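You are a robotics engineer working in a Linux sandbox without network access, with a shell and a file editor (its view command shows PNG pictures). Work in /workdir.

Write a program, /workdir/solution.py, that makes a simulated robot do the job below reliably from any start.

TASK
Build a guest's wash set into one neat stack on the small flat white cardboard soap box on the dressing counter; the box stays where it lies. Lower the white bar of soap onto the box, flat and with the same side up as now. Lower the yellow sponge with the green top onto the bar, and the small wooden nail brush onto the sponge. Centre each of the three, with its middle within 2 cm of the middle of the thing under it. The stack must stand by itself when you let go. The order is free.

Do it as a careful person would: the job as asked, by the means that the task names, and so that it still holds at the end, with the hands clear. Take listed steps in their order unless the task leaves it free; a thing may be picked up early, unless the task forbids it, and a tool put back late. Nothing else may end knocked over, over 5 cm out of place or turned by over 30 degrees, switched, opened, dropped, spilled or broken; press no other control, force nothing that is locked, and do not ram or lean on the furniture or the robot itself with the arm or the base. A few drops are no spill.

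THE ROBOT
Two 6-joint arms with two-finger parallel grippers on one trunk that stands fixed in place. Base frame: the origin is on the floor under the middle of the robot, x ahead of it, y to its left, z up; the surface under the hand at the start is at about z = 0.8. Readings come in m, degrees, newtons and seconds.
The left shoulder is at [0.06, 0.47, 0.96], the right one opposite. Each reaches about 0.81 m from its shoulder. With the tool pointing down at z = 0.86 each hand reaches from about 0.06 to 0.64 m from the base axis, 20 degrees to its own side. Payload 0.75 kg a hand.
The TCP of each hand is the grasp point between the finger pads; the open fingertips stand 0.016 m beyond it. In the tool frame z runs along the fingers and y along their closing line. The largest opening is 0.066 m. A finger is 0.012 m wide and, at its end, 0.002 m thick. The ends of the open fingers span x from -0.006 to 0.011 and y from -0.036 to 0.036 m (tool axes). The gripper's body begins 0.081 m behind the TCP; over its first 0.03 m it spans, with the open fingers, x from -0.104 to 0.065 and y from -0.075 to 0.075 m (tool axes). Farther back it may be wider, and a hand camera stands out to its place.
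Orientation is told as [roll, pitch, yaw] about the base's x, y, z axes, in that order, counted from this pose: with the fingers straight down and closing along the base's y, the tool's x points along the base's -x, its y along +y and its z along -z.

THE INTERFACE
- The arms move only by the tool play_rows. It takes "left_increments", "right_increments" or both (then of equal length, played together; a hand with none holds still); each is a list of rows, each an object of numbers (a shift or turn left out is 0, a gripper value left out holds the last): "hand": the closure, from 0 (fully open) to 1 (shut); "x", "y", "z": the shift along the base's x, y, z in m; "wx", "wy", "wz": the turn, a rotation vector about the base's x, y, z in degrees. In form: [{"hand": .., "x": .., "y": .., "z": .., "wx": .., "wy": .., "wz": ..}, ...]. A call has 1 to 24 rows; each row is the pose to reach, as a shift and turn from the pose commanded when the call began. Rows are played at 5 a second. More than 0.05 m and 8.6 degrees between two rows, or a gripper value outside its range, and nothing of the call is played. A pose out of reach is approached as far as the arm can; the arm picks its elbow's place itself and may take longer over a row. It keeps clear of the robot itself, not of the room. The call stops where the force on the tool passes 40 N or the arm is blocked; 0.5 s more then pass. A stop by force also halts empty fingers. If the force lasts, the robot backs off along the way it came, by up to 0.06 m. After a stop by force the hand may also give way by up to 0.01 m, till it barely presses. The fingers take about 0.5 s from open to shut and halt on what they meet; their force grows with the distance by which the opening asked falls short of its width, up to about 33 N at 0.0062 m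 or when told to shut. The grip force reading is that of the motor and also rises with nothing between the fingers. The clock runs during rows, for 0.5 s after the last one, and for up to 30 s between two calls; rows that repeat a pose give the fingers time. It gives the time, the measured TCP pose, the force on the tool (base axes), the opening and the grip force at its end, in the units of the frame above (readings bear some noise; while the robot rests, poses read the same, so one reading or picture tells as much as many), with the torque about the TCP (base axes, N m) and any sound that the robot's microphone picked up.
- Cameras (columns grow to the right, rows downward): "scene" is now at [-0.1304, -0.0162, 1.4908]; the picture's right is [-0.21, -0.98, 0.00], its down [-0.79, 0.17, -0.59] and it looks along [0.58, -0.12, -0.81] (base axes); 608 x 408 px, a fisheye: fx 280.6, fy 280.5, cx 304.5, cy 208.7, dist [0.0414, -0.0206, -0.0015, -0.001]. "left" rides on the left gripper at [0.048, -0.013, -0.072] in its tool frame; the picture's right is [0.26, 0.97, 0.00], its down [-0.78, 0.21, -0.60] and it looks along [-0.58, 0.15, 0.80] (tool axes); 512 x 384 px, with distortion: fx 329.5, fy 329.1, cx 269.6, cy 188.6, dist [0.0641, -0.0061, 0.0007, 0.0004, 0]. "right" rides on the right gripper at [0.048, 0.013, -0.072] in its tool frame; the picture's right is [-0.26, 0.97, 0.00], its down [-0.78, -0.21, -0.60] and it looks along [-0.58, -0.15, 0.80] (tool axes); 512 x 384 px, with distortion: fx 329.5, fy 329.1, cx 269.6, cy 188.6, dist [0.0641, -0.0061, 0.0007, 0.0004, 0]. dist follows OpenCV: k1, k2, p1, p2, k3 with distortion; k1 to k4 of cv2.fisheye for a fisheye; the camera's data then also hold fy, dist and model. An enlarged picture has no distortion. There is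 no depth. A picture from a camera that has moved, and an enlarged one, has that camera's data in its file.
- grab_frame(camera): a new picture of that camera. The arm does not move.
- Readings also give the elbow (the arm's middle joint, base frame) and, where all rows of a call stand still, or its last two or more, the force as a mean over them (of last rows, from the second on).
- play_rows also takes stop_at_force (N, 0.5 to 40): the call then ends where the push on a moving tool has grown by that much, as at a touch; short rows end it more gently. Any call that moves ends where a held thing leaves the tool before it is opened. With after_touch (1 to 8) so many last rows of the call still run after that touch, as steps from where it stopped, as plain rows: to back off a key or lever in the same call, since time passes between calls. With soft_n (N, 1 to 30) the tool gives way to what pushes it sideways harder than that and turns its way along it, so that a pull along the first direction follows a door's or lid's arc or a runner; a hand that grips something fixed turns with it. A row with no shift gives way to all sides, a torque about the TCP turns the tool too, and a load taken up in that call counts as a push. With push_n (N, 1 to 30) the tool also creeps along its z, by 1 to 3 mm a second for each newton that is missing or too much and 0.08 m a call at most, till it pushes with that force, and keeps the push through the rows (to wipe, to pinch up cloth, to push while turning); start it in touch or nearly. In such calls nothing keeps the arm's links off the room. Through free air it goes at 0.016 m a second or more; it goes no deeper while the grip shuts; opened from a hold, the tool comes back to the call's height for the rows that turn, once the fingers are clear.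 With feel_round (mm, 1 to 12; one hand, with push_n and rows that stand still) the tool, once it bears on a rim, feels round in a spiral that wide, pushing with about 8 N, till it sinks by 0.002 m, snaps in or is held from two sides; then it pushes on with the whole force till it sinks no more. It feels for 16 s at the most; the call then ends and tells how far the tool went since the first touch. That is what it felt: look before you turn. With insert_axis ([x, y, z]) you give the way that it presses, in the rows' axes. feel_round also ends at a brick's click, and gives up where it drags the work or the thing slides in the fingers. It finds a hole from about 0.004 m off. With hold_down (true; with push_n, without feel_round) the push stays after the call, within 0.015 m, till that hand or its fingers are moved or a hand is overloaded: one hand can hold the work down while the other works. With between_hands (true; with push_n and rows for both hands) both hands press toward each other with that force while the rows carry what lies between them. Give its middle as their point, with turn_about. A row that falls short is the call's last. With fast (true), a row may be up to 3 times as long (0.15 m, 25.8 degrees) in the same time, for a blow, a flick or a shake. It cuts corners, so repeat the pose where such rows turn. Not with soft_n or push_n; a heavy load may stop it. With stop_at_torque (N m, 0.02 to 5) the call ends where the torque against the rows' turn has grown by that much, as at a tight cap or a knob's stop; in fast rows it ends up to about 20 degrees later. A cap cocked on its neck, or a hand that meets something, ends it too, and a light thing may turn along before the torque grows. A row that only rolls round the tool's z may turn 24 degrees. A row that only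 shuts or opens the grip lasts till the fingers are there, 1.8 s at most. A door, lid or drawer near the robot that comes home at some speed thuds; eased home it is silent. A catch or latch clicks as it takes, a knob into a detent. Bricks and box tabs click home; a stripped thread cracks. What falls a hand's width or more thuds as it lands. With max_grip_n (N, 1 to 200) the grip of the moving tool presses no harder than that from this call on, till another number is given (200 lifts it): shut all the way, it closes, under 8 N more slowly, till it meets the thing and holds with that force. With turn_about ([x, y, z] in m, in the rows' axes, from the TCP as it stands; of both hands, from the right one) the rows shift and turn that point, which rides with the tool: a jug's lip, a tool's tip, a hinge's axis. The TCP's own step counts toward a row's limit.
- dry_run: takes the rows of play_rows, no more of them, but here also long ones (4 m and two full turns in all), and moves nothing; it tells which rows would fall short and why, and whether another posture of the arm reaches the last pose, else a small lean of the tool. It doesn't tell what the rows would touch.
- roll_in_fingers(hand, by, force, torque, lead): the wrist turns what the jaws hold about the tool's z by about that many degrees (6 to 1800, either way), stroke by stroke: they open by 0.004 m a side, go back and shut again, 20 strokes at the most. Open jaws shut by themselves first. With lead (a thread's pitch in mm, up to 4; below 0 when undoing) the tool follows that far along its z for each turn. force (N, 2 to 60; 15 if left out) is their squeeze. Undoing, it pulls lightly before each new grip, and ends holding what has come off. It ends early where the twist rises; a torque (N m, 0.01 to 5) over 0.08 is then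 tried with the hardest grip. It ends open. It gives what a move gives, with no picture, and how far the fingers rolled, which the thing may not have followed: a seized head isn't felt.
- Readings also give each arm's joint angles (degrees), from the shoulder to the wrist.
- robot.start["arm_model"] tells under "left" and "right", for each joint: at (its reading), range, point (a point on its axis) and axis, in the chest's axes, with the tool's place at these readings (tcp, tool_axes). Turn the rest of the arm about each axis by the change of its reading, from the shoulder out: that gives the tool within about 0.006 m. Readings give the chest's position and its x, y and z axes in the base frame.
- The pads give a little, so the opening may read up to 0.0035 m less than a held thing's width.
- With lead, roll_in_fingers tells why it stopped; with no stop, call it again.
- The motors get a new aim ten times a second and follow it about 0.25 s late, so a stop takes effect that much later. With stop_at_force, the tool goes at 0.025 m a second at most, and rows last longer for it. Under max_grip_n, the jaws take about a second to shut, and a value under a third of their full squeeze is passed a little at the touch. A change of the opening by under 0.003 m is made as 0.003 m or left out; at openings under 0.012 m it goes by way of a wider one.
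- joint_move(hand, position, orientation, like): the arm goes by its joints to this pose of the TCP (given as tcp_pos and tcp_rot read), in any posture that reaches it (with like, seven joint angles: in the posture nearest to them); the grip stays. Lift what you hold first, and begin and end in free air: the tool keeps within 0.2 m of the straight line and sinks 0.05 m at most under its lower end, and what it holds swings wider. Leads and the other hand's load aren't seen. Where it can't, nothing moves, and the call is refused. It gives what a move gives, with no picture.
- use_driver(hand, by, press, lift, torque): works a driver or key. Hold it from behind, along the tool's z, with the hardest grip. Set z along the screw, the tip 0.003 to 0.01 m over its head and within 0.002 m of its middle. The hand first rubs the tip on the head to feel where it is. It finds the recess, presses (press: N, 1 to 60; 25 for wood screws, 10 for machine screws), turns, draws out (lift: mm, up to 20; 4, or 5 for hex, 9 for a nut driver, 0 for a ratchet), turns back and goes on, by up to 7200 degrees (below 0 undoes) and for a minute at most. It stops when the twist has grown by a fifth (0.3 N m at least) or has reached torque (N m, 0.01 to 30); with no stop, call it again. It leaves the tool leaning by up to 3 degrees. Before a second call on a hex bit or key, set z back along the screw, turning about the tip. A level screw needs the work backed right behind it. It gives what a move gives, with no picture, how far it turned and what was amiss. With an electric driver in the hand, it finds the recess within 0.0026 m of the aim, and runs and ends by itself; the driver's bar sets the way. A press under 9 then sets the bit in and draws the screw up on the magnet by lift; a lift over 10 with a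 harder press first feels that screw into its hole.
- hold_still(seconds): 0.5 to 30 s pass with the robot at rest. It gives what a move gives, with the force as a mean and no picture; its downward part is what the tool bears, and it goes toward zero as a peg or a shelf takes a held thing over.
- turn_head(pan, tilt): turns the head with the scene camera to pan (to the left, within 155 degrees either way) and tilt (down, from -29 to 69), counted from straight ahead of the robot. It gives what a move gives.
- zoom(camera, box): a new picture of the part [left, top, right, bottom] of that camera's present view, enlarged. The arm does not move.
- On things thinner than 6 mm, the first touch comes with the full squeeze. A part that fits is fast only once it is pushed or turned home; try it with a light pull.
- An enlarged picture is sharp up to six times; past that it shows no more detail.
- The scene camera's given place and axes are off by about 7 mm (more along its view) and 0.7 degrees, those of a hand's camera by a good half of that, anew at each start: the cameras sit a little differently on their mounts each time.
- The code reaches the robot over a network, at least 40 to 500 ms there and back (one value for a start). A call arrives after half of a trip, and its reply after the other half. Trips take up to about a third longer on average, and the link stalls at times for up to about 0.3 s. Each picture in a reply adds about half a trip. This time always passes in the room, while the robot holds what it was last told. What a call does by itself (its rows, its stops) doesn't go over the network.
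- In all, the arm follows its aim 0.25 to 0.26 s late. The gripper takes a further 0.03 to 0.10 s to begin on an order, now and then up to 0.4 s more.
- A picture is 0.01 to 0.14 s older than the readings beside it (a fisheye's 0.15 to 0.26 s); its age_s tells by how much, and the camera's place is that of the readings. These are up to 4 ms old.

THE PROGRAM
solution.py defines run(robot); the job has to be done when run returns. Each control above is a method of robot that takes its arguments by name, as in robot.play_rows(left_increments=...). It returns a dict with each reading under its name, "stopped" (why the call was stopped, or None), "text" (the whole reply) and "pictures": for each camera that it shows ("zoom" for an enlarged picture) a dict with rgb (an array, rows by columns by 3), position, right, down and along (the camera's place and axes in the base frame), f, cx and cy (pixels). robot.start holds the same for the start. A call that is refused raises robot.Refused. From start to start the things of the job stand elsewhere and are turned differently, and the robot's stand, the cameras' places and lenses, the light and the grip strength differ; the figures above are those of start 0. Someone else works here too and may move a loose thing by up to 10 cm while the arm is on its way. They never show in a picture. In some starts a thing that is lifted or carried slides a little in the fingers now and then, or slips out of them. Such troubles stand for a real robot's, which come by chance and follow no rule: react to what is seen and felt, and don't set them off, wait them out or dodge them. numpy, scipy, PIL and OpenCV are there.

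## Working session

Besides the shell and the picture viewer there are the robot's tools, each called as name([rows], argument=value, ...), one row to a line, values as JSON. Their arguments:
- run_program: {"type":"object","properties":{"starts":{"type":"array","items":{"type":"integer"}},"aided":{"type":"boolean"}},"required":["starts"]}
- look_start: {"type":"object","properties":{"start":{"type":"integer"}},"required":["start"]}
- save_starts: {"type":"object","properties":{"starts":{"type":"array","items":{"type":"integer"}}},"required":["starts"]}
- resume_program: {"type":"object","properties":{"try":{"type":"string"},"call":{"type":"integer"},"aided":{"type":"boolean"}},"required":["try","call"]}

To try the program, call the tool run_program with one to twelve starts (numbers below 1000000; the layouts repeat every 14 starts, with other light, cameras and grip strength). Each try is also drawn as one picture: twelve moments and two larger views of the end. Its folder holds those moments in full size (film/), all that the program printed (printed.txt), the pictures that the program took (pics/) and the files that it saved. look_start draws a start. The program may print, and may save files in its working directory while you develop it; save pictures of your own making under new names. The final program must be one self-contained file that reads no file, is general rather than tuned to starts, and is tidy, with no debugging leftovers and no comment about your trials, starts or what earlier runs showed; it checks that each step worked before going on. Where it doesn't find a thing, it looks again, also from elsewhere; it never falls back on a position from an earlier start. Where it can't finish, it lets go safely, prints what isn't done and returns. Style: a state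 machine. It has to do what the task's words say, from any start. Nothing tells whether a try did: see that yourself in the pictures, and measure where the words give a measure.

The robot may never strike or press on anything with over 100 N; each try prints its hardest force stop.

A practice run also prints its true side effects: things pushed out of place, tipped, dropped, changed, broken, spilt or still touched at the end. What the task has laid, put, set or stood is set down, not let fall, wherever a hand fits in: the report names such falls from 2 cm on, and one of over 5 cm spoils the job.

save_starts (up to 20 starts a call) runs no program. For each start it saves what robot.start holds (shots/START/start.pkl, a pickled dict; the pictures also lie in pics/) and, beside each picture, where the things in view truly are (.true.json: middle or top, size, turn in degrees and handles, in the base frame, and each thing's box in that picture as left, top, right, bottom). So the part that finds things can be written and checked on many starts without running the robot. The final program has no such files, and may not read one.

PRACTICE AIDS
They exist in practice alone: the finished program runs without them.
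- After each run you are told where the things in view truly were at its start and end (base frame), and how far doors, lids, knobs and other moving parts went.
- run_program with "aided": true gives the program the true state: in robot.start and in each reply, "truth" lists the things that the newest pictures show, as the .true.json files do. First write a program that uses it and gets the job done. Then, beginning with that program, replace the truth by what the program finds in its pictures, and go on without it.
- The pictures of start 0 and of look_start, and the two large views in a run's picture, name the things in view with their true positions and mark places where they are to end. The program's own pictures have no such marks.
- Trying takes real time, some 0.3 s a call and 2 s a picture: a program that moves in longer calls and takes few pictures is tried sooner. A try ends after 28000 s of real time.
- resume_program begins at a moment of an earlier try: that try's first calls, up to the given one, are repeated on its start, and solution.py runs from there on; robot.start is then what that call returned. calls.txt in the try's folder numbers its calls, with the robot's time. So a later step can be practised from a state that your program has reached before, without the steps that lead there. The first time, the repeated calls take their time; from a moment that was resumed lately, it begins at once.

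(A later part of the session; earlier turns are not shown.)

```bash
cd /workdir && cat src/p4_plan.py src/p5_arm.py
```

```text
# ---------------------------------------------------------------------------------- planning

SHOULDERS = {"left": np.array([0.06, 0.47, 0.96]), "right": np.array([0.06, -0.47, 0.96])}
ARM_LENGTH = 0.606
WRIST_LENGTH = 0.2
FINGERTIP = 0.016
FULL_OPENING = 0.066
CLUTTER_TOP = COUNTER_Z + 0.07
HOVER = 0.085
MOVE_COST = 3.0
OVERTURN = 112


@dataclass(frozen=True)
class Grip:
    """A way of handling a thing: where the hand goes in its frame, and what the fingers do there.

    A grip without force only shoves.
    """
    heading: float
    lean: float
    offset: tuple
    tips: float
    opening: float
    cost: float
    force: float = 0.0
    widths: tuple = (0.0, 0.0)
    flip: float = field(default=0.0, compare=False)

    @property
    def frame(self):
        height = self.tips + FINGERTIP * np.cos(np.radians(self.lean))
        return attitude(self.heading + self.flip, self.lean), turn(UP * self.flip) @ [*self.offset, height]


LEAN_COSTS = {0: 0.5, 10: 0.15, 20: 0.0, 28: 0.1, 35: 0.3}
OVERTURNING_GRIPS = [Grip(0, 42, (0.012, 0), 0.009, FULL_OPENING, 0.0, 200, (0.049, 0.059))]


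def grips_for(name, shape):
    """The sponge is as wide as the fingers open, so it is pinched by a corner, and only lying flat."""
    if name == "sponge":
        return [Grip(45 * sign, lean, (0.0375, 0.0225 * sign), 0.014, FULL_OPENING, cost, 22, (0.004, 0.03))
                for sign in (1, -1) for lean, cost in ((13, 0.0), (18, 1.0))]
    tips, opening, widths = {SOAP: (0.009, FULL_OPENING, (0.049, 0.059)),
                             BRUSH: (0.013, 0.048, (0.03, 0.04))}.get(shape, (0.007, 0.054, (0.028, 0.04)))
    return [Grip(0, lean, (0, 0), tips, opening, cost, 200, widths) for lean, cost in LEAN_COSTS.items()]


def shoves_for(spot, direction):
    """The fingers behind a thing; a standing sponge is best toppled from its green side, near its top."""
    size, ahead = spot.shape.size, turn(UP * direction)[:, 0]
    offset = -ahead * (np.abs(ahead) @ size / 2 + 0.028)
    greenward = sum(ahead @ vertices.mean(axis=0) for colour, vertices in spot.shape.parts if colour == "green")
    drawback = 10 * abs(ahead[0]) + 250 * max(greenward, 0) if spot.is_standing else 0.0
    return [Grip(direction + back, lean, tuple(offset[:2]), max(0.012, size[2] - 0.022), 0.024, cost + drawback)
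            for back in (0, 180) for lean, cost in LEAN_COSTS.items()]


def finger(sign, opening, length):
    """Vertices of the outer part of a finger, in the tool's frame."""
    return np.array([[x, sign * (opening / 2 + y), FINGERTIP - back] for back in (0.0, length)
                     for x in (-0.0014 - 0.33 * back, 0.0085 + 0.22 * back)
                     for y in (0.078 * back, 0.002 + 0.38 * back)])


def hand_points(opening):
    """Points on the outside of the fingers and the gripper's body, in the tool's frame."""
    fingers = [finger(sign, opening, length)[[5, 7]] for sign in (1, -1) for length in np.arange(0, 0.08, 0.014)]
    body = [*product((-0.035, 0.035), np.linspace(-0.075, 0.075, 7), [-0.075]),
            *product([0.067], (-0.025, 0.0, 0.025), [-0.068]),
            *product((-0.07, -0.104), (-0.04, 0.0, 0.04), (-0.1, -0.14))]
    return np.vstack([*fingers, body])


def posture(side, axes, point):
    """The shoulder's distance to the wrist, the wrist's heading from it, and its bend and twist."""
    offset = point - WRIST_LENGTH * axes[..., 2] - SHOULDERS[side]
    stretch = np.linalg.norm(offset, axis=-1)
    heading = np.arctan2(offset[..., 1], offset[..., 0])
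    pitch = np.arcsin(offset[..., 2] / stretch) - np.arccos(np.minimum(stretch / ARM_LENGTH, 1))
    forearm = np.stack([np.cos(heading) * np.cos(pitch), np.sin(heading) * np.cos(pitch), np.sin(pitch)], axis=-1)
    x, y, z = np.einsum("...i,...ij->j...", forearm, axes)
    return stretch, np.degrees(heading), np.degrees(np.arccos(z)), np.degrees(np.arctan2(y, -x))


def strain(side, axes, point):
    """The cost of a pose for an arm: how near it comes to the limits of its reach and of its wrist."""
    stretch, _, bend, twist = posture(side, axes, point)
    limits = [ramp(stretch, 0.585, 0.615), ramp(stretch, 0.33, 0.25), ramp(np.abs(twist), 150, 185),
              ramp(bend, 112, 135), ramp(bend, 20, -10)]
    return ramp(stretch, 0.555, 0.585) ** 2 + 60 * np.sum(np.square(limits), axis=0)


def look_up(grid, points):
    rows = np.clip(np.rint((points[..., 0] - GRID_X[0]) / CELL).astype(int), 0, len(GRID_X) - 1)
    columns = np.clip(np.rint((points[..., 1] - GRID_Y[0]) / CELL).astype(int), 0, len(GRID_Y) - 1)
    return grid[rows, columns]


@dataclass(frozen=True)
class Obstacle:
    """Something upright: each grid cell's distance to its footprint, and its top."""
    distance: np.ndarray
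    top: float

    def clearance(self, points):
        return np.hypot(look_up(self.distance, points), np.maximum(points[..., 2] - self.top, 0)).min(axis=-1)


def everywhere(top):
    return Obstacle(np.zeros((len(GRID_X), len(GRID_Y))), top)


def obstacles_of(things, without=None):
    obstacles = []
    for spot in (spot for name, spot in things.items() if name != without):
        cells = np.stack(np.broadcast_arrays(GRID_X[:, None] - spot.x, GRID_Y[None, :] - spot.y), axis=-1)
        outside = np.abs(cells @ turn(UP * spot.yaw)[:2, :2]) - np.array(spot.shape.size[:2]) / 2
        obstacles.append(Obstacle(np.linalg.norm(np.maximum(outside, 0), axis=-1), spot.top))
    return obstacles


def next_spot(pile, shape):
    """Where the next thing belongs on a pile: over the top one's middle, in line with it.

    The sponge rocks on the soap's domed top, so the brush goes over the soap's ridge to balance it.
    """
    name, spot = list(pile.items())[-1]
    if name == "sponge":
        across = pile["soap"].frame[0][:, 1]
        spot = spot.moved(*across[:2] * np.clip((pile["soap"].point - spot.point) @ across, -0.008, 0.008))
    return replace(spot, shape=shape, z=spot.top)


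def pile_below(pile, name):
    """The pile as it is, or will be, when it is the named thing's turn."""
    below = {}
    for layer in LAYERS[:LAYERS.index(name)]:
        below[layer] = pile.get(layer) or next_spot(below, POSTURES[layer][0])
    return below


def overturned(spot):
    """A spot's thing on its end, tilted so far that it will fall onto its other face."""
    spot = Spot(spot.shape, spot.x, spot.y, 0.0, spot.yaw, *(turn(UP * spot.yaw)[:2, 1] * -OVERTURN))
    return replace(spot, z=COUNTER_Z - placed(spot.shape.vertices, spot.frame)[:, 2].min())


@dataclass(frozen=True)
class Move:
    """One arm brings a thing from one spot to another."""
    name: str
    side: str
    grip: Grip
    source: Spot
    target: Spot
    cost: float


def cheapest(moves):
    return min(moves, key=lambda move: move.cost)


class Planner:
    """Rates ways of moving the things by the strain on the arms and the room around the hands."""

    def __init__(self, clutter, inland):
        self.clutter, self.inland = Obstacle(clutter, CLUTTER_TOP), inland
        self.low_clutter = Obstacle(clutter, COUNTER_Z + 0.02)
        self.failures = Counter()

    def shun(self, move):
        """Make a failed move dearer, and a little also all others with that arm and heading."""
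        self.failures.update([(move.side, move.grip), (move.side, move.name, move.grip.heading)])

    def hold_costs(self, name, grips, spots, obstacles):
        """The cost of each grip with each arm (rows) at each of the spots (columns)."""
        rotations = np.array([spot.frame[0] for spot in spots])
        points, costs = np.array([spot.point for spot in spots]), []
        for grip in grips:
            axes, tcp = rotations @ grip.frame[0], rotations @ grip.frame[1] + points
            hand = hand_points(grip.opening) @ axes.transpose(0, 2, 1) + tcp[:, None]
            room = np.min([obstacle.clearance(hand) for obstacle in obstacles], axis=0)
            crowding = 2 * ramp(room, 0.03, 0.01) ** 2 + 20 * ramp(room, 0.01, 0.0) ** 2
            crowding += 2 * ramp(self.clutter.clearance(hand), 0.015, 0.0)
            crowding += 10 * ramp(self.low_clutter.clearance(hand), 0.008, 0.0)
            for side in SHOULDERS:
                failures = 0.3 * self.failures[side, grip] ** 2 + 0.1 * self.failures[side, name, grip.heading] ** 2
                costs.append(crowding + strain(side, axes, tcp + UP * HOVER) + grip.cost + failures)
        return np.array(costs)

    def best_holds(self, name, grips, spots, obstacles):
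        """As hold_costs for the better way round of each spot, and the turn that makes it so."""
        both = [self.hold_costs(name, grips, [spot.moved(0, 0, flip) for spot in spots], obstacles)
                for flip in (0, 180)]
        return np.min(both, axis=0), 180 * np.argmin(both, axis=0)

    def take_cost(self, name, things):
        spot = things[name]
        return self.best_holds(name, grips_for(name, spot.shape), [spot], obstacles_of(things, name))[0].min()

    def free_spots(self, shape, obstacles):
        """Spots on the bare counter where a thing could be set down, each with its cost."""
        free = np.min([self.inland, self.clutter.distance, *(other.distance for other in obstacles)], axis=0)
        spots = [Spot(shape, GRID_X[row], GRID_Y[column], COUNTER_Z, yaw)
                 for row, column in product(range(32, 140, 6), range(60, 300, 6)) if free[row, column] > 0.03
                 for yaw in range(0, 180, 15)]
        room = look_up(free, np.array([spot.footprint() for spot in spots])).min(axis=1)
        costs = 2 * ramp(room, 0.045, 0.015) ** 2 + 10 * ramp(room, 0.018, 0.008)
        return [spot for spot, space in zip(spots, room) if space > 0.008], costs[room > 0.008]

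    def best_carry(self, name, things, grips, ends, end_costs, end_turns):
        """The cheapest way of taking a thing to one of the ends, given what each hold costs there."""
        take, turns = self.best_holds(name, grips, [things[name]], obstacles_of(things, name))
        hold, end = np.unravel_index(np.argmin(take + end_costs), end_costs.shape)
        grip, side = list(product(grips, SHOULDERS))[hold]
        target = ends[end].moved(0, 0, end_turns[hold, end] - turns[hold, 0])
        return Move(name, side, replace(grip, flip=turns[hold, 0]), things[name], target,
                    take[hold, 0] + end_costs[hold, end])

    def ways(self, name, things, pile):
        """The first moves of the cheapest ways onto the pile: directly, by way of free spots, after a shove."""
        shape, pile = things[name].shape, pile_below(pile, name)
        grips, later = grips_for(name, shape), obstacles_of({**things, **pile}, name)
        around = later + obstacles_of(things, name)
        skews = np.arange(-90, 90, 10)
        goals = [next_spot(pile, shape).moved(0, 0, skew) for skew in skews]
        put, put_turns = self.best_holds(name, grips, goals, later)
        put = put + np.sqrt(np.abs(skews)) * 1.5
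        spots, spot_costs = self.free_spots(shape, around)
        rest, rest_turns = self.best_holds(name, grips, spots, around)
        onward = spot_costs + MOVE_COST + (rest + put.min(axis=1, keepdims=True)).min(axis=0)
        second_rest = (rest + onward).min(axis=1, keepdims=True)
        onward = np.minimum(onward, spot_costs + MOVE_COST + (rest + second_rest).min(axis=0))
        moves = [self.best_carry(name, things, grips, goals, put, put_turns),
                 self.best_carry(name, things, grips, spots, rest + onward, rest_turns)]
        if not things[name].is_stacked:
            shove, relayed = self.shove(name, things), moves[1].cost - self.take_cost(name, things)
            moves.append(replace(shove, cost=shove.cost + relayed + 2 * MOVE_COST))
        return moves

    def aside(self, name, things, pile):
        """The best move that brings a thing to a free spot."""
        return cheapest(self.ways(name, things, pile)[1:])

    def shove(self, name, things):
        """The best push of a thing to where it can be taken; the hand ends one step farther on than it."""
        source, others, moves = things[name], obstacles_of(things, name), []
        fixed = np.min([self.inland - 0.015, self.clutter.distance, obstacles_of({"box": things["box"]})[0].distance],
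                       axis=0)
        loose = np.min([other.distance for other in others], axis=0)
        lengths, least = np.arange(0, 0.15, 0.02), 5 if source.is_standing else 3
        for direction in range(0, 360, 90):
            track = [source.moved(*turn(UP * (source.yaw + direction))[:2, 0] * length) for length in lengths]
            bodies = np.array([spot.footprint(0.005) for spot in track])
            jams = np.sum(10 * (look_up(fixed, bodies) <= 0) + (look_up(loose, bodies) <= 0), axis=1)
            jams = np.maximum.accumulate(jams - jams[0])
            ends = [replace(spot, shape=POSTURES[name][0], z=COUNTER_Z) for spot in track]
            takes = self.best_holds(name, grips_for(name, ends[0].shape), ends, others)[0].min(axis=0)
            grips = shoves_for(source, direction)
            costs = np.maximum.accumulate(self.hold_costs(name, grips, track, others), axis=1)
            blocked = costs[:, :1] > 20
            costs = costs[:, least:] + 50 * blocked + (2 * jams + takes + 10 * lengths)[least - 1:-1]
            hold, end = np.unravel_index(np.argmin(costs), costs.shape)
            grip, side = list(product(grips, SHOULDERS))[hold]
            moves.append(Move(name, side, grip, source, track[least + end], costs[hold, end]))
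        return cheapest(moves)

    def overturning(self, name, things, pile):
        """The move that turns a thing over on a free spot, or that first brings it to where there is room."""
        others = obstacles_of(things, name)
        spots, spot_costs = self.free_spots(things[name].shape, others)
        ends = [overturned(spot.moved(0, 0, flip)) for flip in (0, 180) for spot in spots]
        costs = self.hold_costs(name, OVERTURNING_GRIPS, ends, others) + 3 * np.tile(spot_costs, 2)
        move = self.best_carry(name, things, OVERTURNING_GRIPS, ends, costs, 0 * costs)
        return move if move.cost < 3 * MOVE_COST else self.aside(name, things, pile)

    def burden(self, things, pile):
        """How hard the loose things will be to take, each at its turn."""
        return sum(self.take_cost(name, {**things, **pile_below(pile, name)}) for name in things if name not in pile)

    def next_move(self, things, pile):
        """The next layer's move, unless a later one lies in its way or too near the growing stack."""
        relief = {name: self.burden(things, pile) - self.take_cost(name, things)
                  - self.burden({other: spot for other, spot in things.items() if other != name}, pile)
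                  for name in LAYERS[len(pile) + 1:]}
        if relief and max(relief.values()) > MOVE_COST:
            return self.aside(max(relief, key=relief.get), things, pile)
        return cheapest(self.ways(LAYERS[len(pile)], things, pile))
< truncated lines 292-314 >
...bot.Refused as refusal:
            raise Trouble(f"{control} was refused: {refusal}") from refusal
        self.readings.update(reply)
        if reply.get("stopped"):
            self.commands = {side: self.pose(side) for side in SHOULDERS}
            raise Trouble(f"a move was stopped: {reply['stopped']}")
        for side in SHOULDERS:
            if f"{side} hand out of reach" in reply["text"]:
                self.commands[side] = self.pose(side)
                raise Trouble(f"the {side} hand fell short")
        return reply

    def picture(self, control, **arguments):
        return next(iter(self.call(control, **arguments)["pictures"].values()))


class Arm:
    """One arm's moves and its hand camera."""

    def __init__(self, rig, side):
        self.rig, self.side = rig, side
        self.first_posture = list(rig.readings[f"{side}_joint angles"])
        self.camera_offset = np.zeros(3)
        self.counter = None
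        self.tilt, self.tilt_spread = np.zeros(2), 3.5

    @property
    def pose(self):
        return self.rig.pose(self.side)

    @property
    def command(self):
        return self.rig.commands[self.side]

    @property
    def opening(self):
        return self.rig.readings[f"{self.side}_gripper_width"]

    @property
    def shoulder_angle(self):
        return self.rig.readings[f"{self.side}_joint angles"][1]

    @property
    def usual_error(self):
        """What is known beforehand of the error of the hand's pose: its tilt as last measured."""
        return np.array([0, 0, 0, *self.tilt, 0])

    def play(self, poses, opening=None, **options):
        for first in range(0, len(poses), 18):
            batch, (axes, point) = poses[first:first + 18], self.command
            rows = [dict(zip(("x", "y", "z", "wx", "wy", "wz"),
                             map(float, [*(pose[1] - point), *turn_vector(pose[0] @ axes.T)]))) for pose in batch]
            if opening is not None:
                rows[0]["hand"] = closure(opening)
            self.rig.call("play_rows", **{f"{self.side}_increments": rows}, **options)
            self.rig.commands[self.side] = batch[-1]

    def set_opening(self, opening, force=200):
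        self.play([self.command] * 4, opening, max_grip_n=force)

    def let_go(self, opening):
        """Open little by little, so that nothing springs out of the fingers."""
        steps = np.arange(opening, self.opening, -0.004)[::-1]
        self.rig.call("play_rows", **{f"{self.side}_increments": [
            {"hand": closure(step)} for step in [*steps, opening, opening]]})

    def glide(self, goal, pace=0.012):
        """A short straight move of the command, at so many m a row."""
        self.play(straight(self.command, goal, pace) + [goal])

    def creep(self, goal, climb, stuck=False):
        """A small exact move: the shoulder alone climbs, and the wrist alone points the hand at the goal.

        The elbow rests and the shoulder keeps one direction, so their friction does not bend the path.
        A shoulder that has just reversed may be stuck, and is then not counted on to follow.
        """
        shoulder = SHOULDERS[self.side]
        radius = (self.pose[1] - shoulder) * [1, 1, 0]
        rotation = turn(np.degrees(np.cross(radius, UP) * climb / (radius @ radius)))
        tilt = rotation, shoulder - rotation @ shoulder
        axes, point = self.pose if stuck else compose(tilt, self.pose)
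        along = axes[:, 2]
        aim = along[:2] + np.clip((goal[1] - point)[:2], -0.008, 0.008) / WRIST_LENGTH
        swivel = np.degrees(np.cross(along, np.append(aim, -np.sqrt(max(1 - aim @ aim, 0.05)))))
        swivel += along * np.clip((turn_vector(goal[0] @ axes.T) - swivel)[2] / along[2], -4, 4)
        axes, point = compose(tilt, self.command)
        wrist, axes = point - WRIST_LENGTH * axes[:, 2], turn(swivel) @ axes
        self.glide((axes, wrist + WRIST_LENGTH * axes[:, 2]), 0.006)

    def rise(self, height):
        """Straight up from where the hand is."""
        start = self.pose
        for _ in range(14):
            risen = self.pose[1][2] - start[1][2]
            if risen > height:
                break
            self.creep(start, 0.008 if risen < 0.012 else 0.012, stuck=risen < 0.002)

    def line_up(self, goal, height):
        """Come down to a height over a goal."""
        for _ in range(6):
            self.creep(goal, min(0.0, goal[1][2] + height - self.pose[1][2]))
            miss = self.pose[1] - goal[1]
            if np.hypot(*miss[:2]) < 0.0015 and miss[2] < height + 0.004:
                break

    def sink(self, goal, floor):
        """Come down over a goal in small steps; true if the hand is held up before it gets to the floor.

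        Until the shoulder has begun to move, its friction may hold the hand for many steps.
        """
        heights, first_angle = [self.pose[1][2]], self.shoulder_angle
        while heights[-1] > floor:
            stalled = len(heights) > 1 and heights[-2] - heights[-1] < 0.0007
            self.creep(self.pose if stalled else goal, -0.002, stuck=stalled)
            heights.append(self.pose[1][2])
            patience = 4 if abs(self.shoulder_angle - first_angle) > 0.45 else 16
            if len(heights) > patience and heights[-1 - patience] - heights[-1] < 0.002:
                self.creep(self.pose, 0.005, stuck=True)
                return True
        return False

    def steer(self, point):
        """Go straight to a point in small steps, each making up for how the hand trails its command."""
        for waypoint in np.linspace(self.pose[1], point, int(np.linalg.norm(point - self.pose[1]) / 0.007) + 2)[1:]:
            miss = waypoint - self.pose[1]
            if np.linalg.norm(miss) > 0.035:
                raise Trouble(f"the {self.side} hand is held up")
            self.glide((self.command[0], self.command[1] + np.clip(miss, -0.012, 0.012)))

    def travel(self, goal, obstacles, load=None):
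        """A long move that passes over the obstacles with the hand and with the points of its load."""
        points = hand_points(self.opening) if load is None else np.vstack([hand_points(self.opening), load])
        poses = self.swing(self.command, goal)
        floors = []
        for pose in poses:
            body = placed(points, pose)
            floors.append(pose[1][2] + max(np.max(
                obstacle.top + 0.06 - body[:, 2], initial=-1.0, where=look_up(obstacle.distance, body) < 0.04)
                for obstacle in obstacles))
        floors = np.minimum(np.maximum.accumulate(floors), np.maximum.accumulate(floors[::-1])[::-1])
        floors = maximum_filter1d(floors, 3)
        rows = [self.command]
        for pose in [raised(pose, max(0.0, floor - pose[1][2])) for pose, floor in zip(poses, floors)]:
            rows += straight(rows[-1], pose, 0.025)
        self.play(rows[1:] + rows[-1:])

    def swing(self, start, goal):
        """Poses between two, the wrist going straight and turning the way that its stop allows."""
        ends = []
        for axes, point in (start, goal):
            heading, angles = posture(self.side, axes, point)[1], angles_of(axes)
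            angles[0] = heading + wrap(angles[0] - heading)
            ends.append(np.array([*(point - WRIST_LENGTH * axes[:, 2])[:2], point[2], *angles]))
        change = ends[1] - ends[0]
        length = np.linalg.norm(change[:3]) + 0.1 * np.radians(abs(change[3]))
        poses = []
        for state in np.linspace(*ends, int(max(length / 0.022, np.linalg.norm(change[3:]) / 7.5)) + 2):
            axes = attitude(*state[3:])
            poses.append((axes, state[:3] + WRIST_LENGTH * axes[:, 2] * [1, 1, 0]))
        return poses

    def parking_pose(self, most_twist):
        """At the side, out of the head camera's sight, with the wrist's twist much as it is."""
        heading = posture(self.side, *self.command)[1]
        twist = np.clip(wrap(angles_of(self.command[0])[0] - heading), -most_twist, most_twist)
        point = np.array([0.30, 0.9 * SHOULDERS[self.side][1], 1.04])
        return attitude(posture(self.side, attitude(0), point)[1] + twist), point

    def park(self, obstacles):
        self.travel(self.parking_pose(150), obstacles)

    def anchor(self):
        """Park by the joints, in the first posture, so that later shifts count from a known pose."""
        axes, point = self.parking_pose(120)
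        self.rig.call("joint_move", hand=self.side, position=point.tolist(),
                      orientation=angles_of(axes)[::-1].tolist(), like=self.first_posture)
        self.rig.commands[self.side] = axes, point

    def calibrate(self):
        """Find where the hand camera sits on its mount from the open fingers in its picture."""
        view = View(self.rig.picture("grab_frame", camera=self.side))
        axes, point = self.pose
        fingers = {sign: Shape((), "dark", finger(sign, self.opening, 0.035)) for sign in (1, -1)}
        offset, _, support = fit(view, fingers, lambda shift: dict.fromkeys(fingers, (axes, point + axes @ shift)),
                                 np.zeros(3), np.eye(3) / 0.004 ** 2, (30, 20, 12, 6, 3, 3))
        found = min(share.confirmed for share in support.values()) > 0.45
        if found:
            self.camera_offset = offset
        return found

    def look(self):
        picture = self.rig.picture("grab_frame", camera=self.side)
        view = View(picture, -self.pose[0] @ self.camera_offset, self.counter)
        for sign in (1, -1):
            view.hidden |= cv2.dilate(view.silhouette(finger(sign, self.opening, 0.068), self.pose), np.ones((7, 7)))
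        if self.counter is None:
            self.counter = view.counter
        return view


def closure(opening):
    return float(np.clip(1 - opening / FULL_OPENING, 0, 1))


def straight(start, goal, pace):
    """Evenly spaced poses after start, up to goal."""
    shift, twist = goal[1] - start[1], turn_vector(goal[0] @ start[0].T)
    count = int(max(np.linalg.norm(shift) / pace, np.linalg.norm(twist) / 8)) + 1
    return [(turn(twist * share) @ start[0], start[1] + shift * share) for share in np.arange(1, count + 1) / count]


def peeking(pose, point):
    """A pose, swivelled about the wrist if need be so that a point is well within the camera's picture."""
    axes, wrist = pose[0], pose[1] - WRIST_LENGTH * pose[0][:, 2]
    x, _, z = (point - wrist) @ axes
    axes = axes @ turn([0, max(0.0, np.degrees(np.arctan2(x, z)) + 9), 0])
    return axes, wrist + WRIST_LENGTH * axes[:, 2]


def motion(values, centre):
    """The frame that turns about a centre by values[3:6] degrees and shifts by values[:3]."""
    rotation = turn(values[3:6])
    return rotation, centre + values[:3] - rotation @ centre


def corrected(view, pose, error):
    """A hand camera's view from where it truly is, given the error of the hand's pose."""
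    return view.shifted(motion(error, pose[1]))


def reseated(arm, shape, held):
    """A held thing's frame in the tool's, shifted by as much as the hand camera shows it to have slid."""
    def seat(values):
        return compose(motion(values, np.zeros(3)), held)

    values, _, support = fit(arm.look(), {"held": shape}, lambda trial: {"held": compose(arm.pose, seat(trial))},
                             np.zeros(6), np.diag(np.power([0.008, 0.001, 0.008, 2, 6, 2], -2.0)),
                             (40, 24, 14, 8, 5, 3))
    return (held[0], seat(values)[1]) if confirmed(support) > 0.5 else held


class Sighting:
    """Follows a pile in the hand camera, and so learns how far the hand is from where it reads.

    The top of the pile is the reference. All other things have some play, and help to tell the tilt.
    """

    def __init__(self, arm, pile, things):
        self.arm, self.names, self.things = arm, list(pile), {**things, **pile}
        self.error = arm.usual_error
        self.covariance = np.diag(np.square([0.02, 0.02, 0.008, arm.tilt_spread, arm.tilt_spread, 5]))
        self.drift = np.array([0.002, 0.002, 0.002, 0.7, 0.7, 0.7])
        self.view = None

    def true(self, pose):
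        return turn(self.error[3:]) @ pose[0], pose[1] + self.error[:3]

    def reading(self, pose):
        return turn(self.error[3:]).T @ pose[0], pose[1] - self.error[:3]

    def find(self):
        view, top = self.arm.look(), self.names[-1]
        results = []
        for guess in candidates(view, {top: self.things[top]}, turns=(-15, 0, 15)):
            offset = self.things[top].point - guess[top].point
            if np.linalg.norm(offset) < 0.05:
                error, covariance, pile, support = self._fit(view, [*offset, *self.error[3:]], (24, 24, 14, 8))
                if abs(error[2]) < 0.018 and np.hypot(*error[3:5]) < 10:
                    results.append((likeness(corrected(view, self.arm.pose, error), pile, support), error, covariance))
        sureness, *state = max(results, key=lambda result: result[0], default=(0.0,))
        if sureness < LIKELY:
            raise Trouble(f"the {top} is not where it was")
        self.error, self.covariance = state

    def follow(self):
        self.covariance = self.covariance + np.diag(self.drift ** 2)
        view = self.arm.look()
        error, covariance, _, support = self._fit(view, self.error, (14, 8))
        if confirmed(support) < 0.5:
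            raise Trouble(f"the {self.names[-1]} has moved")
        self.error, self.covariance, self.view = error, covariance, corrected(view, self.arm.pose, error)

    def fix_tilt(self):
        """Keep the tilt from here on: close up, rounded outlines would only lead it astray."""
        self.arm.tilt, self.arm.tilt_spread = self.error[3:5], 1.8
        self.drift[3:5] = 0.0
        self.covariance = np.linalg.inv(np.linalg.inv(self.covariance) + np.diag([0, 0, 0, 400, 400, 0]))

    def _fit(self, view, start, spans):
        centre = self.arm.pose[1]
        play = np.ravel([[1e-5, 1e-5, 0.01] if name == self.names[-1] else [0.004, 0.004, 3] for name in self.things])

        def frames_of(values):
            back = inverse(motion(values, centre))
            return {name: compose(back, spot.frame) for name, spot in nudged(self.things, values[6:]).items()}

        information = block_diag(np.linalg.inv(self.covariance), np.diag(play ** -2.0))
        mean = np.append(self.error, 0 * play)
        shapes = shapes_of(self.things)
        values = fit(view, shapes, frames_of, mean, information, spans, np.append(start, 0 * play))[0]
        if self.names == ["box", "soap"]:
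            frame = frames_of(values)["soap"]
            offset = lettering(view, frame)
            if offset is not None:
                values[:3] -= frame[0] @ offset
        values, posterior, support = fit(view, shapes, frames_of, mean, information, (5, 3, 3), values)
        spots = nudged(self.things, values[6:])
        return (values[:6], np.linalg.inv(posterior)[:6, :6],
                {name: spots[name] for name in self.names}, {name: support[name] for name in self.names})
```

```bash
cd /workdir && head -c 29000 src/p6_job.py
```

```text
# ------------------------------------------------------------------------------ state machine

HEAD_VIEWS = ((4, 48, (185, 130, 425, 290)), (-12, 52, (140, 90, 470, 310)), (22, 52, (140, 90, 470, 310)))
HAND_VIEWS = (("left", 0.31, 0.26), ("left", 0.31, 0.1), ("right", 0.31, -0.08))
CENTRED = 0.018
WELL_CENTRED = 0.011
EMPTY = 0.003
DOUBTFUL = 2
MOST_TROUBLES = 16
MOST_MOVES = 30


class State(Enum):
    PREPARE = auto()
    SURVEY = auto()
    SEARCH = auto()
    PLAN = auto()
    SHOVE = auto()
    AIM = auto()
    APPROACH = auto()
    GRASP = auto()
    CARRY = auto()
    LOWER = auto()
    OVERTURN = auto()
    RELEASE = auto()
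    RETREAT = auto()
    RECOVER = auto()
    GIVE_UP = auto()
    DONE = auto()


class Job:
    """Each state is a method that does one step, checks it and names the next state.

    Doubts count how often in a row a thing was not as it seemed; a doubtful one is moved before all else.
    """

    def __init__(self, robot):
        self.rig = Rig(robot)
        self.arms = {side: Arm(self.rig, side) for side in SHOULDERS}
        self.arm = self.arms["left"]
        self.things, self.pile, self.last_seen, self.doubts = {}, {"box": Spot(BOX)}, {}, Counter()
        self.overview = self.planner = self.move = self.sighting = self.aimed = self.held = self.seat = None
        self.set_down, self.failed_states, self.moves, self.attempts = set(), [], 0, 0

    def run(self):
        state = State.PREPARE
        while state is not State.DONE:
            try:
                state = getattr(self, state.name.lower())()
            except Trouble as trouble:
                print(f"{state.name}: {trouble}")
                self.failed_states.append(state)
                state = State.RECOVER if len(self.failed_states) < 2 * MOST_TROUBLES else State.GIVE_UP

    # What the states share.

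    def obstacles(self, without=None):
        if self.planner is None:
            return [everywhere(COUNTER_Z + 0.1)]
        return [everywhere(COUNTER_Z - 0.015), self.planner.clutter, *obstacles_of(self.things, without)]

    def head_view(self, pan, tilt, box):
        self.rig.call("turn_head", pan=pan, tilt=tilt)
        return View(self.rig.picture("zoom", camera="scene", box=list(box)))

    def hand_view(self, side, x, y):
        self.arm = self.arms[side]
        self.arm.travel((attitude(0, 10), np.array([x, y, 1.02])), self.obstacles())
        view = self.arm.look()
        self.arm.park(self.obstacles())
        return view

    def take_in(self, view):
        """Add what a view shows to the known things; true once all four are known."""
        self.things = with_loose(view, self.things) if self.things else interpret(view, self.pile)
        self.last_seen.update(self.things)
        return len(self.things) == len(LAYERS)

    def glimpse_rest(self):
        """Make do with rough places for the things that lie askew; true if each has one."""
        things = self.things or with_loose(self.overview, {"box": self.last_seen["box"]})
        view, box = without_things(self.overview, things), things["box"]
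        rest = {name: glimpse(view, name, (box, self.last_seen.get(name, box)))
                for name in LAYERS if name not in things}
        if None in rest.values():
            return False
        self.things = {**things, **rest}
        self.doubts |= Counter(dict.fromkeys(rest, DOUBTFUL))
        return True

    def begin(self, move):
        self.move, self.arm, self.aimed, self.attempts = move, self.arms[move.side], None, 0
        if not move.grip.force:
            return State.SHOVE
        return State.AIM if move.target.is_stacked else State.APPROACH

    def settle_over(self, pile, goal, height):
        """Find a pile from above and come down to a height over a goal pose on or beside it."""
        arm, top = self.arm, list(pile.values())[-1]
        sighting, middle = Sighting(arm, pile, self.things), top.point + UP * 0.6 * top.shape.size[2]
        high, low = raised(goal, height + 0.035), raised(goal, height)
        arm.travel(peeking(high, middle), self.obstacles())
        sighting.find()
        for pose in (high, low):
            arm.glide(sighting.reading(peeking(pose, middle)))
            sighting.follow()
        sighting.fix_tilt()
        arm.glide(sighting.reading(low))
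        return sighting

    def settle_beside(self, spot, goal):
        """Come over a goal pose, guided by the nearest thing beyond doubt if there is one near a spot."""
        known = [name for name in self.things.keys() - list(self.pile)[:-1]
                 if self.doubts[name] < DOUBTFUL and self.things[name].distance(spot) < 0.1]
        if not known:
            self.arm.travel(raised(goal, 0.05), self.obstacles())
            return Sighting(self.arm, {}, {})
        guide = min(known, key=lambda name: self.things[name].distance(spot))
        self.doubts[guide] += 1
        sighting = self.settle_over(self.pile if guide in self.pile else {guide: self.things[guide]}, goal, 0.05)
        self.doubts[guide] = 0
        return sighting

    def holding(self):
        return self.held is not None and self.arm.opening > EMPTY

    def check_hold(self):
        if not self.holding():
            raise Trouble(f"the {self.move.name} is not in the fingers")

    def let_go(self):
        self.arm.let_go(self.move.grip.opening)
        self.held = None

    def release_pose(self):
        """The sponge's corner is a wedge: a thin pinch means that it sits far out, and it creeps on when let go."""
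        axes, point = compose(self.move.target.frame, inverse(self.held))
        if self.move.name == "sponge":
            point = point - axes[:, 0] * [1, 1, 0] * (0.014 - self.arm.opening)
        return (self.aimed or self.sighting).reading((axes, point))

    # The states.

    def prepare(self):
        """Take both hands out of the head camera's sight and measure their cameras' mounts."""
        for arm in self.arms.values():
            self.arm = arm
            arm.park(self.obstacles())
            arm.anchor()
            for _ in range(2):
                if arm.calibrate():
                    break
                arm.glide((arm.command[0], arm.command[1] + [0.05, 0, 0]), 0.025)
        return State.SURVEY

    def survey(self):
        self.things, self.overview = {}, self.head_view(*HEAD_VIEWS[0])
        return State.PLAN if self.take_in(self.overview) else State.SEARCH

    def search(self):
        """Look for what is missing with the head turned, then roughly, then with the hands' cameras."""
        found = (any(map(self.take_in, starmap(self.head_view, HEAD_VIEWS)))
                 or self.move and self.glimpse_rest()
                 or any(map(self.take_in, starmap(self.hand_view, HAND_VIEWS)))
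                 or self.last_seen and self.glimpse_rest())
        return State.PLAN if found else State.GIVE_UP

    def plan(self):
        """Judge the stack as it stands, and choose the next move.

        A layer that fell there does not count. The top one is easy to mend, so at first it has to lie better.
        """
        things = self.things
        self.planner = planner = self.planner or Planner(*clutter_and_edge(self.overview, things))
        self.pile = pile = {name: things[name] for name in LAYERS if name == "box" or things[name].is_stacked}
        *covered, top = pile
        limits = dict.fromkeys(covered, CENTRED) | {top: min(WELL_CENTRED + 0.001 * self.moves, CENTRED)}
        sound = all(upper in pile.keys() & self.set_down and pile[lower].distance(pile[upper]) < limits[upper]
                    for lower, upper in zip(covered, LAYERS[1:]))
        if sound and top == LAYERS[-1]:
            print("The stack stands.")
            return State.DONE
        self.moves += 1
        if self.moves > MOST_MOVES or len(self.failed_states) > MOST_TROUBLES:
            return State.GIVE_UP
        unfit = [name for name in LAYERS[1:] if name not in covered
                 and (things[name].is_standing or self.doubts[name] >= DOUBTFUL)]
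        if not unfit:
            return self.begin(planner.next_move(things, pile) if sound else planner.aside(top, things, pile))
        name = min(unfit, key=self.doubts.get)
        liftable = name == top and not things[name].is_standing and self.doubts[name] < 2 * DOUBTFUL
        return self.begin(planner.aside(name, things, pile) if liftable else planner.shove(name, things))

    def shove(self):
        """Push a thing that stands, leans or has no room for the fingers, so that it lies flat and free."""
        move, arm = self.move, self.arm
        start, end = (compose(spot.frame, move.grip.frame) for spot in (move.source, move.target))
        arm.set_opening(FULL_OPENING)
        sighting = self.settle_beside(move.source, start)
        arm.set_opening(move.grip.opening)
        self.doubts[move.name] += 1
        start, end = sighting.reading(start), sighting.reading(end)
        arm.line_up(start, 0.026)
        arm.sink(start, start[1][2])
        if arm.pose[1][2] > start[1][2] + 0.014:
            raise Trouble(f"the fingers do not get down behind the {move.name}")
        arm.steer(end[1])
        arm.steer(end[1] + (start[1] - end[1]) * 0.012 / move.source.distance(move.target))
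        arm.rise(0.035)
        self.things[move.name], self.doubts[move.name] = move.target, 0
        return State.RETREAT

    def aim(self):
        """Measure the stack with the empty hand, from the posture in which it will set the thing down."""
        move, arm, top = self.move, self.arm, list(self.pile)[-1]
        goal = compose(move.target.frame, move.grip.frame)
        self.doubts[top] += 1
        self.aimed = self.settle_over(self.pile, goal, 0.03)
        self.aimed.follow()
        pose = self.aimed.reading(goal)
        arm.creep(pose, min(0.0, pose[1][2] + 0.016 - arm.pose[1][2]))
        self.aimed.follow()
        self.doubts[top] = 0
        arm.rise(0.02)
        return State.APPROACH

    def approach(self):
        """Come down around the thing, steered by the hand camera.

        After a mishap the soap may lie upside down, which shows by its lack of lettering.
        """
        move, arm = self.move, self.arm
        goal = compose(move.source.frame, move.grip.frame)
        self.doubts[move.name] += 1
        arm.set_opening(move.grip.opening)
        pile = {**self.pile, move.name: move.source} if move.source.is_stacked else {move.name: move.source}
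        self.sighting = sighting = self.settle_over(pile, goal, 0.05)
        sighting.follow()
        if move.name == "soap":
            self.move = replace(move, source=rocked(sighting.view, move.source))
            if self.failed_states and move.target.is_stacked and lettering(sighting.view, move.source.frame) is None:
                print("The soap lies upside down.")
                arm.park(self.obstacles())
                return self.begin(self.planner.overturning("soap", self.things, self.pile))
        for height in (0.038, 0.028, 0.017, 0.007, 0.0):
            mark = raised(goal, height)
            for _ in range(5):
                pose = sighting.reading(mark)
                arm.creep(pose, min(0.0, pose[1][2] - arm.pose[1][2]))
                sighting.follow()
                along, across, above = (sighting.true(arm.pose)[1] - mark[1]) @ turn(UP * angles_of(goal[0])[0])
                if abs(across) < 0.002 and abs(along) < 0.003 and above < 0.003:
                    break
            else:
                raise Trouble(f"the hand does not settle over the {move.name}")
        return State.GRASP

    def grasp(self):
        """Close the fingers, which centres the thing between them, and lift it."""
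        move, arm = self.move, self.arm
        axes, point = compose(inverse(self.sighting.true(arm.pose)), move.source.frame)
        arm.set_opening(0.0, move.grip.force)
        if not move.grip.widths[0] < arm.opening < move.grip.widths[1]:
            self.let_go()
            raise Trouble(f"the fingers do not close on the {move.name}")
        self.held, self.doubts[move.name] = (axes, point - (axes @ move.grip.frame[1] + point) * [0, 1, 0]), 0
        self.set_down.discard(move.name)
        self.seat = arm.look().maps["sponge"] if move.name == "sponge" else None
        arm.rise(0.015)
        self.check_hold()
        return State.CARRY

    def carry(self):
        """Bring the thing over its place. The sponge may swing about its corner, and then is unfit for the stack."""
        move, arm = self.move, self.arm
        if move.target.is_stacked:
            self.pile[move.name] = move.target
        load = placed(move.source.footprint(), compose(self.held, inverse(move.source.frame)))
        arm.travel(raised(self.release_pose(), 0.055), self.obstacles(move.name), load)
        self.check_hold()
        if self.aimed and self.seat is not None and overlap(self.seat, arm.look().maps["sponge"]) < 0.75:
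            self.attempts += 1
            raise Trouble("the sponge has swung in the fingers")
        return State.OVERTURN if move.target.is_overturned else State.LOWER

    def lower(self):
        """Allow for a slide in the fingers, line up, and come down until the thing is borne.

        Pressed onto the soap, the sponge would squeeze out sideways, so there the height alone counts.
        """
        arm, move = self.arm, self.move
        if move.name != "sponge":
            self.held = reseated(arm, move.source.shape, self.held)
        goal = self.release_pose()
        arm.rise(goal[1][2] + 0.03 - arm.pose[1][2])
        arm.glide(raised(goal, 0.045))
        arm.line_up(goal, 0.022)
        if move.name == "sponge":
            arm.sink(goal, goal[1][2] + (0.002 if self.aimed else -0.004))
        elif move.name == "brush" and self.aimed:
            arm.sink(goal, goal[1][2] + 0.005)
        elif not arm.sink(goal, goal[1][2] - 0.02):
            raise Trouble(f"nothing bears the {move.name}")
        self.check_hold()
        return State.RELEASE

    def overturn(self):
        """Stand the thing on its end, so that it comes to lie on its other face when it is let go."""
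        arm, goal = self.arm, self.release_pose()
        arm.glide(raised(goal, 0.03))
        arm.steer(goal[1])
        self.check_hold()
        return State.RELEASE

    def release(self):
        move, arm = self.move, self.arm
        self.let_go()
        self.things[move.name] = move.target
        self.set_down.add(move.name)
        if arm.opening < move.grip.opening - 0.004:
            raise Trouble("the fingers do not open")
        arm.rise(0.035)
        return State.RETREAT

    def retreat(self):
        self.arm.park(self.obstacles())
        return State.SURVEY

    def recover(self):
        """Try again with what is still held, else take it back; with an empty hand, start afresh."""
        arm, move = self.arm, self.move
        if move is not None:
            self.planner.shun(move)
        if self.held is not None:
            arm.set_opening(0.0, move.grip.force)
        if self.holding():
            self.attempts += 1
            if self.attempts > 1:
                self.move, self.aimed = replace(move, target=move.source), None
            arm.rise(0.015)
            return State.CARRY
        if self.held is not None:
            self.let_go()
        arm.rise(0.035)
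        if self.failed_states[-1] is State.RETREAT:
            arm.anchor()
        return State.RETREAT if self.planner else State.PREPARE

    def give_up(self):
        """Set down what is still held right where it is, and tell what is not done."""
        with suppress(Trouble):
            if self.holding():
                self.arm.sink(self.arm.pose, COUNTER_Z)
                self.release()
        undone = [name for name in LAYERS[1:] if name not in self.things or not self.things[name].is_stacked]
        print("Not done:", ", ".join(undone) or "centring")
        return State.DONE


def run(robot):
    Job(robot).run()
```

```bash
cd /workdir && tail -c +29001 src/p6_job.py; cat mk.sh mkx.sh ed.py
```

```text
#!/bin/bash
cd /workdir; cat src/p*.py > solution.py; [ "$1" = final ] || cat debug.py >> solution.py; python -c "import solution"
#!/bin/bash
# usage: mkx.sh expN.py 'extra python'
cd /workdir; cat src/p*.py debug.py > solution.py; echo "$2" >> solution.py; cat $1 >> solution.py; python -c "import solution"
def sub(path, old, new, count=1):
    path='/workdir/src/'+{'1':'p1_base','2':'p2_vision','3':'p3_survey','4':'p4_plan','5':'p5_arm','6':'p6_job'}[str(path)]+'.py'
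    s=open(path).read(); assert old in s, (path, old[:70]); open(path,'w').write(s.replace(old,new,count))
def block(path, start, end, new):
    path='/workdir/src/'+{'1':'p1_base','2':'p2_vision','3':'p3_survey','4':'p4_plan','5':'p5_arm','6':'p6_job'}[str(path)]+'.py'
    s=open(path).read(); a=s.index(start); b=s.index(end,a+1) if end else len(s); open(path,'w').write(s[:a]+new+s[b:])
```

```bash
cd /workdir && head -32 src/p5_arm.py; cat debug.py; cat > t_mont.py <<'EOF'
import sys,glob
from PIL import Image, ImageDraw
r=sys.argv[1]; ids=sys.argv[2:]
tiles=[]
for i in ids:
    f=sorted(glob.glob(f'runs/{r}/pics/{int(i):03d}_*.png'))[0]
    t=Image.open(f).convert('RGB').resize((400,300)); ImageDraw.Draw(t).text((4,4),f.split('/')[-1],fill=(255,0,0)); tiles.append(t)
W=4; o=Image.new('RGB',(400*W,300*((len(tiles)+W-1)//W)))
for i,t in enumerate(tiles): o.paste(t,(400*(i%W),300*(i//W)))
o.save('v/mont.png')
EOF
python3 t_mont.py 037_start96 265 331 335 344 355 363 368 386 398 441 446 454 470 474 530 545 603 611 620 636 655 727 798 814
```

```text
# -------------------------------------------------------------------------------------- arms

class Trouble(Exception):
    """A step did not go as it should."""


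class Rig:
    """The robot with its latest readings and the pose that each arm was last told."""

    def __init__(self, robot):
        self.robot, self.readings = robot, dict(robot.start)
        self.commands = {side: self.pose(side) for side in SHOULDERS}

    def pose(self, side):
        return attitude(*self.readings[f"{side}_tcp_rot"][::-1]), np.array(self.readings[f"{side}_tcp_pos"])

    def call(self, control, **arguments):
        try:
            reply = getattr(self.robot, control)(**arguments)
        except self.robot.Refused as refusal:
            raise Trouble(f"{control} was refused: {refusal}") from refusal
        self.readings.update(reply)
        if reply.get("stopped"):
            self.commands = {side: self.pose(side) for side in SHOULDERS}
            raise Trouble(f"a move was stopped: {reply['stopped']}")
        for side in SHOULDERS:
            if f"{side} hand out of reach" in reply["text"]:
                self.commands[side] = self.pose(side)
                raise Trouble(f"the {side} hand fell short")
        return reply


# DEBUG
import pickle, sys, traceback
np.set_printoptions(suppress=True, linewidth=200, precision=1)
_N = {'soap box': 'box', 'bar of soap': 'soap', 'sponge': 'sponge', 'nail brush': 'brush'}
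_T, _LOG, _F, _C = {}, [], [], []
_print = print
def print(*a): _F.append(' '.join(map(str, a)))
def _truth(rep):
    t = rep.get('truth') or []
    if isinstance(t, dict): t = t.get('things', sum([v.get('things', []) if isinstance(v, dict) else v for v in t.values() if not isinstance(v, float)], []))
    for o in t:
        if o['name'] in _N:
            if 'corners' in o:
                c = np.array(o['corners']); _C[:] = [c]
                d = min([a - b for i, a in enumerate(c) for b in c[:i]], key=lambda d: abs(np.linalg.norm(d) - 0.09))
                yaw = np.degrees(np.arctan2(d[1], d[0])); tilt = f"+{(o['top_z'] - o['centre'][2]) * 1e3 - 16:.0f}"
            else: yaw, tilt = o['yaw'], o.get('tilt')
            _T[_N[o['name']]] = (np.array(o['centre']), yaw, tilt)
def _tt(): return ' '.join(f"{n}({c[0]*1e3:.0f},{c[1]*1e3:.0f},{c[2]*1e3:.0f},y{y:.0f},t{t})" for n, (c, y, t) in _T.items())
_call = Rig.call
def call(self, control, **kw):
    self.n = getattr(self, 'n', 0) + 1
    try: return _call(self, control, **kw)
    finally:
        _truth(self.readings)
        _LOG.append(('call', self.n, control, kw, {k: v for k, v in self.readings.items() if k not in ('pictures', 'truth', 'arm_model')}, dict(self.commands), dict(_T)))
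Rig.call = call
_look = Arm.look
def look(self):
    v = _look(self); self.seen = v
    return v
Arm.look = look
def _snap(arm):
    v = arm.seen; pic = dict(v.picture); pic['rgb'] = cv2.imencode('.png', pic['rgb'])[1]
    return dict(n=arm.rig.n, pic=pic, side=arm.side, pose=arm.pose, opening=arm.opening, offset=arm.camera_offset, counter=arm.counter, truth=dict(_T))
def _sp(g): return {n: (s.x, s.y, s.z, s.yaw, s.tilt_x, s.tilt_y, POSTURES[n].index(s.shape)) for n, s in g.items()}
_fit0 = Sighting._fit
def _fit1(self, *a):
    r = _fit0(self, *a); self.sure.append(round(float(confirmed(r[3])), 2)); self.last = r; return r
Sighting._fit = _fit1
def _sight(name):
    f = getattr(Sighting, name)
    def g(self):
        before = (self.error.copy(), self.covariance.copy(), self.drift.copy(), name); self.sure = []
        try: return f(self)
        finally:
            _LOG.append(('sight', _snap(self.arm), _sp(self.last[2] if self.sure else {n: self.things[n] for n in self.names}), _sp(self.things), before, self.error.copy(), self.sure))
            print('   #%d' % self.arm.rig.n, self.names[-1], self.sure, 't', self.error[:3] * 1e3, 'w', self.error[3:], 'z', round(self.arm.pose[1][2] * 1e3))
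    setattr(Sighting, name, g)
_sight('find'); _sight('follow')
_cal = Arm.calibrate
def _cal1(self):
    r = _cal(self); print('   cal', self.side, r, self.camera_offset * 1e3); return r
Arm.calibrate = _cal1
def _inhand(job, tag, look=True):
    arm, n = job.arm, job.move.name
    if look: arm.look(); _LOG.append(('pic', _snap(arm), n, job.held, tag))
    if n in _T: print('   hand', tag, '#%d' % arm.rig.n, ((_T[n][0] - arm.pose[1]) @ arm.pose[0] - job.r0) * 1e3, 'yaw', round(wrap(_T[n][1] - angles_of(arm.pose[0])[0] - job.y0, 180)), 'tilt', _T[n][2], 'w', arm.opening)
_interpret = interpret
def interpret(view, pile, *a):
    r = _interpret(view, pile, *a); pic = dict(view.picture); pic['rgb'] = cv2.imencode('.png', pic['rgb'])[1]
    _LOG.append(('survey', pic, _sp(pile), _sp(r), dict(_T)))
    print('   seen', ' '.join(f"{n}({s.x*1e3:.0f},{s.y*1e3:.0f},{s.z*1e3:.0f},y{s.yaw:.0f},p{POSTURES[n].index(s.shape)})" for n, s in r.items()), '| true', _tt())
    return r
def _rel():
    out = []
    for lo, up in zip(LAYERS, LAYERS[1:]):
        if lo in _T and up in _T and _T[up][0][2] > _T[lo][0][2] + 0.015:
            d = (_T[up][0] - _T[lo][0]) @ turn(UP * _T['soap'][1]) * 1e3
            out.append(f"{up}({d[0]:.0f},{d[1]:.0f},{d[2]:.0f},y{wrap(_T[up][1] - _T[lo][1], 180):.0f},t{_T[up][2]})")
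    return ' '.join(out)
def _wrap(name):
    f = getattr(Job, name)
    def g(self):
        print(' ' + name.upper(), '#%d' % getattr(self.rig, 'n', 0), 't', self.rig.readings['clock'])
        if name == 'grasp' and self.move.name in _T:
            c = _T[self.move.name]; self.r0 = (c[0] - self.arm.pose[1]) @ self.arm.pose[0]; self.y0 = c[1] - angles_of(self.arm.pose[0])[0]
        if name == 'release':
            g_ = self.release_pose(); print('   at', (self.arm.pose[1] - g_[1]) * 1e3, angles_of(self.arm.pose[0]) - angles_of(g_[0])); _inhand(self, 'down', False); print('   before', _rel())
        r = f(self)
        if name in ('grasp', 'carry'): _inhand(self, name, PICS)
        if name == 'survey': print('   stack', _rel())
        if name == 'shove': self.arm.look(); print('   shoved', _tt())
        return r
    setattr(Job, name, g)
PICS = False
_begin = Job.begin
def _begin1(self, m):
    print(' MOVE', m.name + ('' if m.grip.force else '-SHOVE') + '-FLIP' * bool(m.target.is_overturned) + '-p%d' % POSTURES[m.name].index(m.source.shape) * (m.source.shape is not POSTURES[m.name][0]), m.side, m.grip.heading, m.grip.lean, f'c{m.cost:.0f}', *[f"({s.x*1e3:.0f},{s.y*1e3:.0f},{s.z*1e3:.0f},y{s.yaw:.0f})" for s in (m.source, m.target)])
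    return _begin(self, m)
Job.begin = _begin1
_glimpse = Job.glimpse_rest
def _gl(self):
    r = _glimpse(self); print(' GLIMPSE', r, dict(self.doubts), {n: (round(s.x * 1e3), round(s.y * 1e3), round(s.yaw)) for n, s in self.things.items()}); return r
Job.glimpse_rest = _gl
INJECT = 0
_rng, _drops = [], []
_carry = Job.carry
def _carry1(self):
    if not _rng: _rng.append(np.random.default_rng(int(abs(self.rig.robot.start['left_tcp_pos'][0]) * 1e4 + abs(self.rig.robot.start['right_tcp_pos'][1]) * 1e7) + INJECT))
    if INJECT and self.move.name not in _drops and self.move.target.is_stacked and _rng[0].random() < 0.75:
        _drops.append(self.move.name); arm = self.arm
        def play(poses, opening=None, **o):
            del arm.play
            d = np.array([np.linalg.norm((compose(p, self.held)[1] - self.move.target.point)[:2]) for p in poses])
            k = int(np.argmin(np.abs(d - _rng[0].uniform(0.025, 0.09)))); arm.play(poses[:k + 1] + [poses[k]])
            arm.set_opening(FULL_OPENING); arm.look(); print(f'!! dropped {self.move.name} at {d[k] * 1e3:.0f}', _tt()); raise Trouble('injected')
        arm.play = play
    return _carry(self)
Job.carry = _carry1
for _s in State:
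    if hasattr(Job, _s.name.lower()): _wrap(_s.name.lower())
RESUME = False
_init = Job.__init__
def _init1(self, robot):
    _init(self, robot)
    if RESUME:
        self.head_view(*HEAD_VIEWS[0]); self.failed_states.append(State.CARRY); self.move = True; self.set_down = set(LAYERS)
        for lo, n in zip((None,) + LAYERS, LAYERS):
            c, y, _ = _T[n]
            if lo and (c[2] < _T[lo][0][2] + 0.025 or np.linalg.norm((c - _T[lo][0])[:2]) > 0.03): break
            self.pile[n] = Spot(POSTURES[n][0], c[0], c[1], self.pile[lo].top if lo else COUNTER_Z, y)
Job.__init__ = _init1
_run = run
def run(robot):
    _truth(robot.start)
    try: _run(robot)
    except Exception: _F.append(traceback.format_exc()); _print(traceback.format_exc()[-200:])
    open('log.txt', 'w').write('\n'.join(_F) + '\n'); pickle.dump(_LOG, open('log.pkl', 'wb'))
    _print('; '.join(l[:46] for l in _F if not l.startswith((' ', 'Traceback')) and 'injected' not in l), _rel())
_overlap = overlap
def overlap(a, b):
    r = _overlap(a, b); print('   overlap', round(float(r), 2)); return r
_reseated = reseated
def reseated(arm, shape, held):
    r = _reseated(arm, shape, held); print('   reseat', r is not held, arm.pose[0] @ (r[1] - held[1]) * 1e3)
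    _LOG.append(('pic', _snap(arm), next(n for n in POSTURES if shape in POSTURES[n]), r, 'reseat')); return r
```

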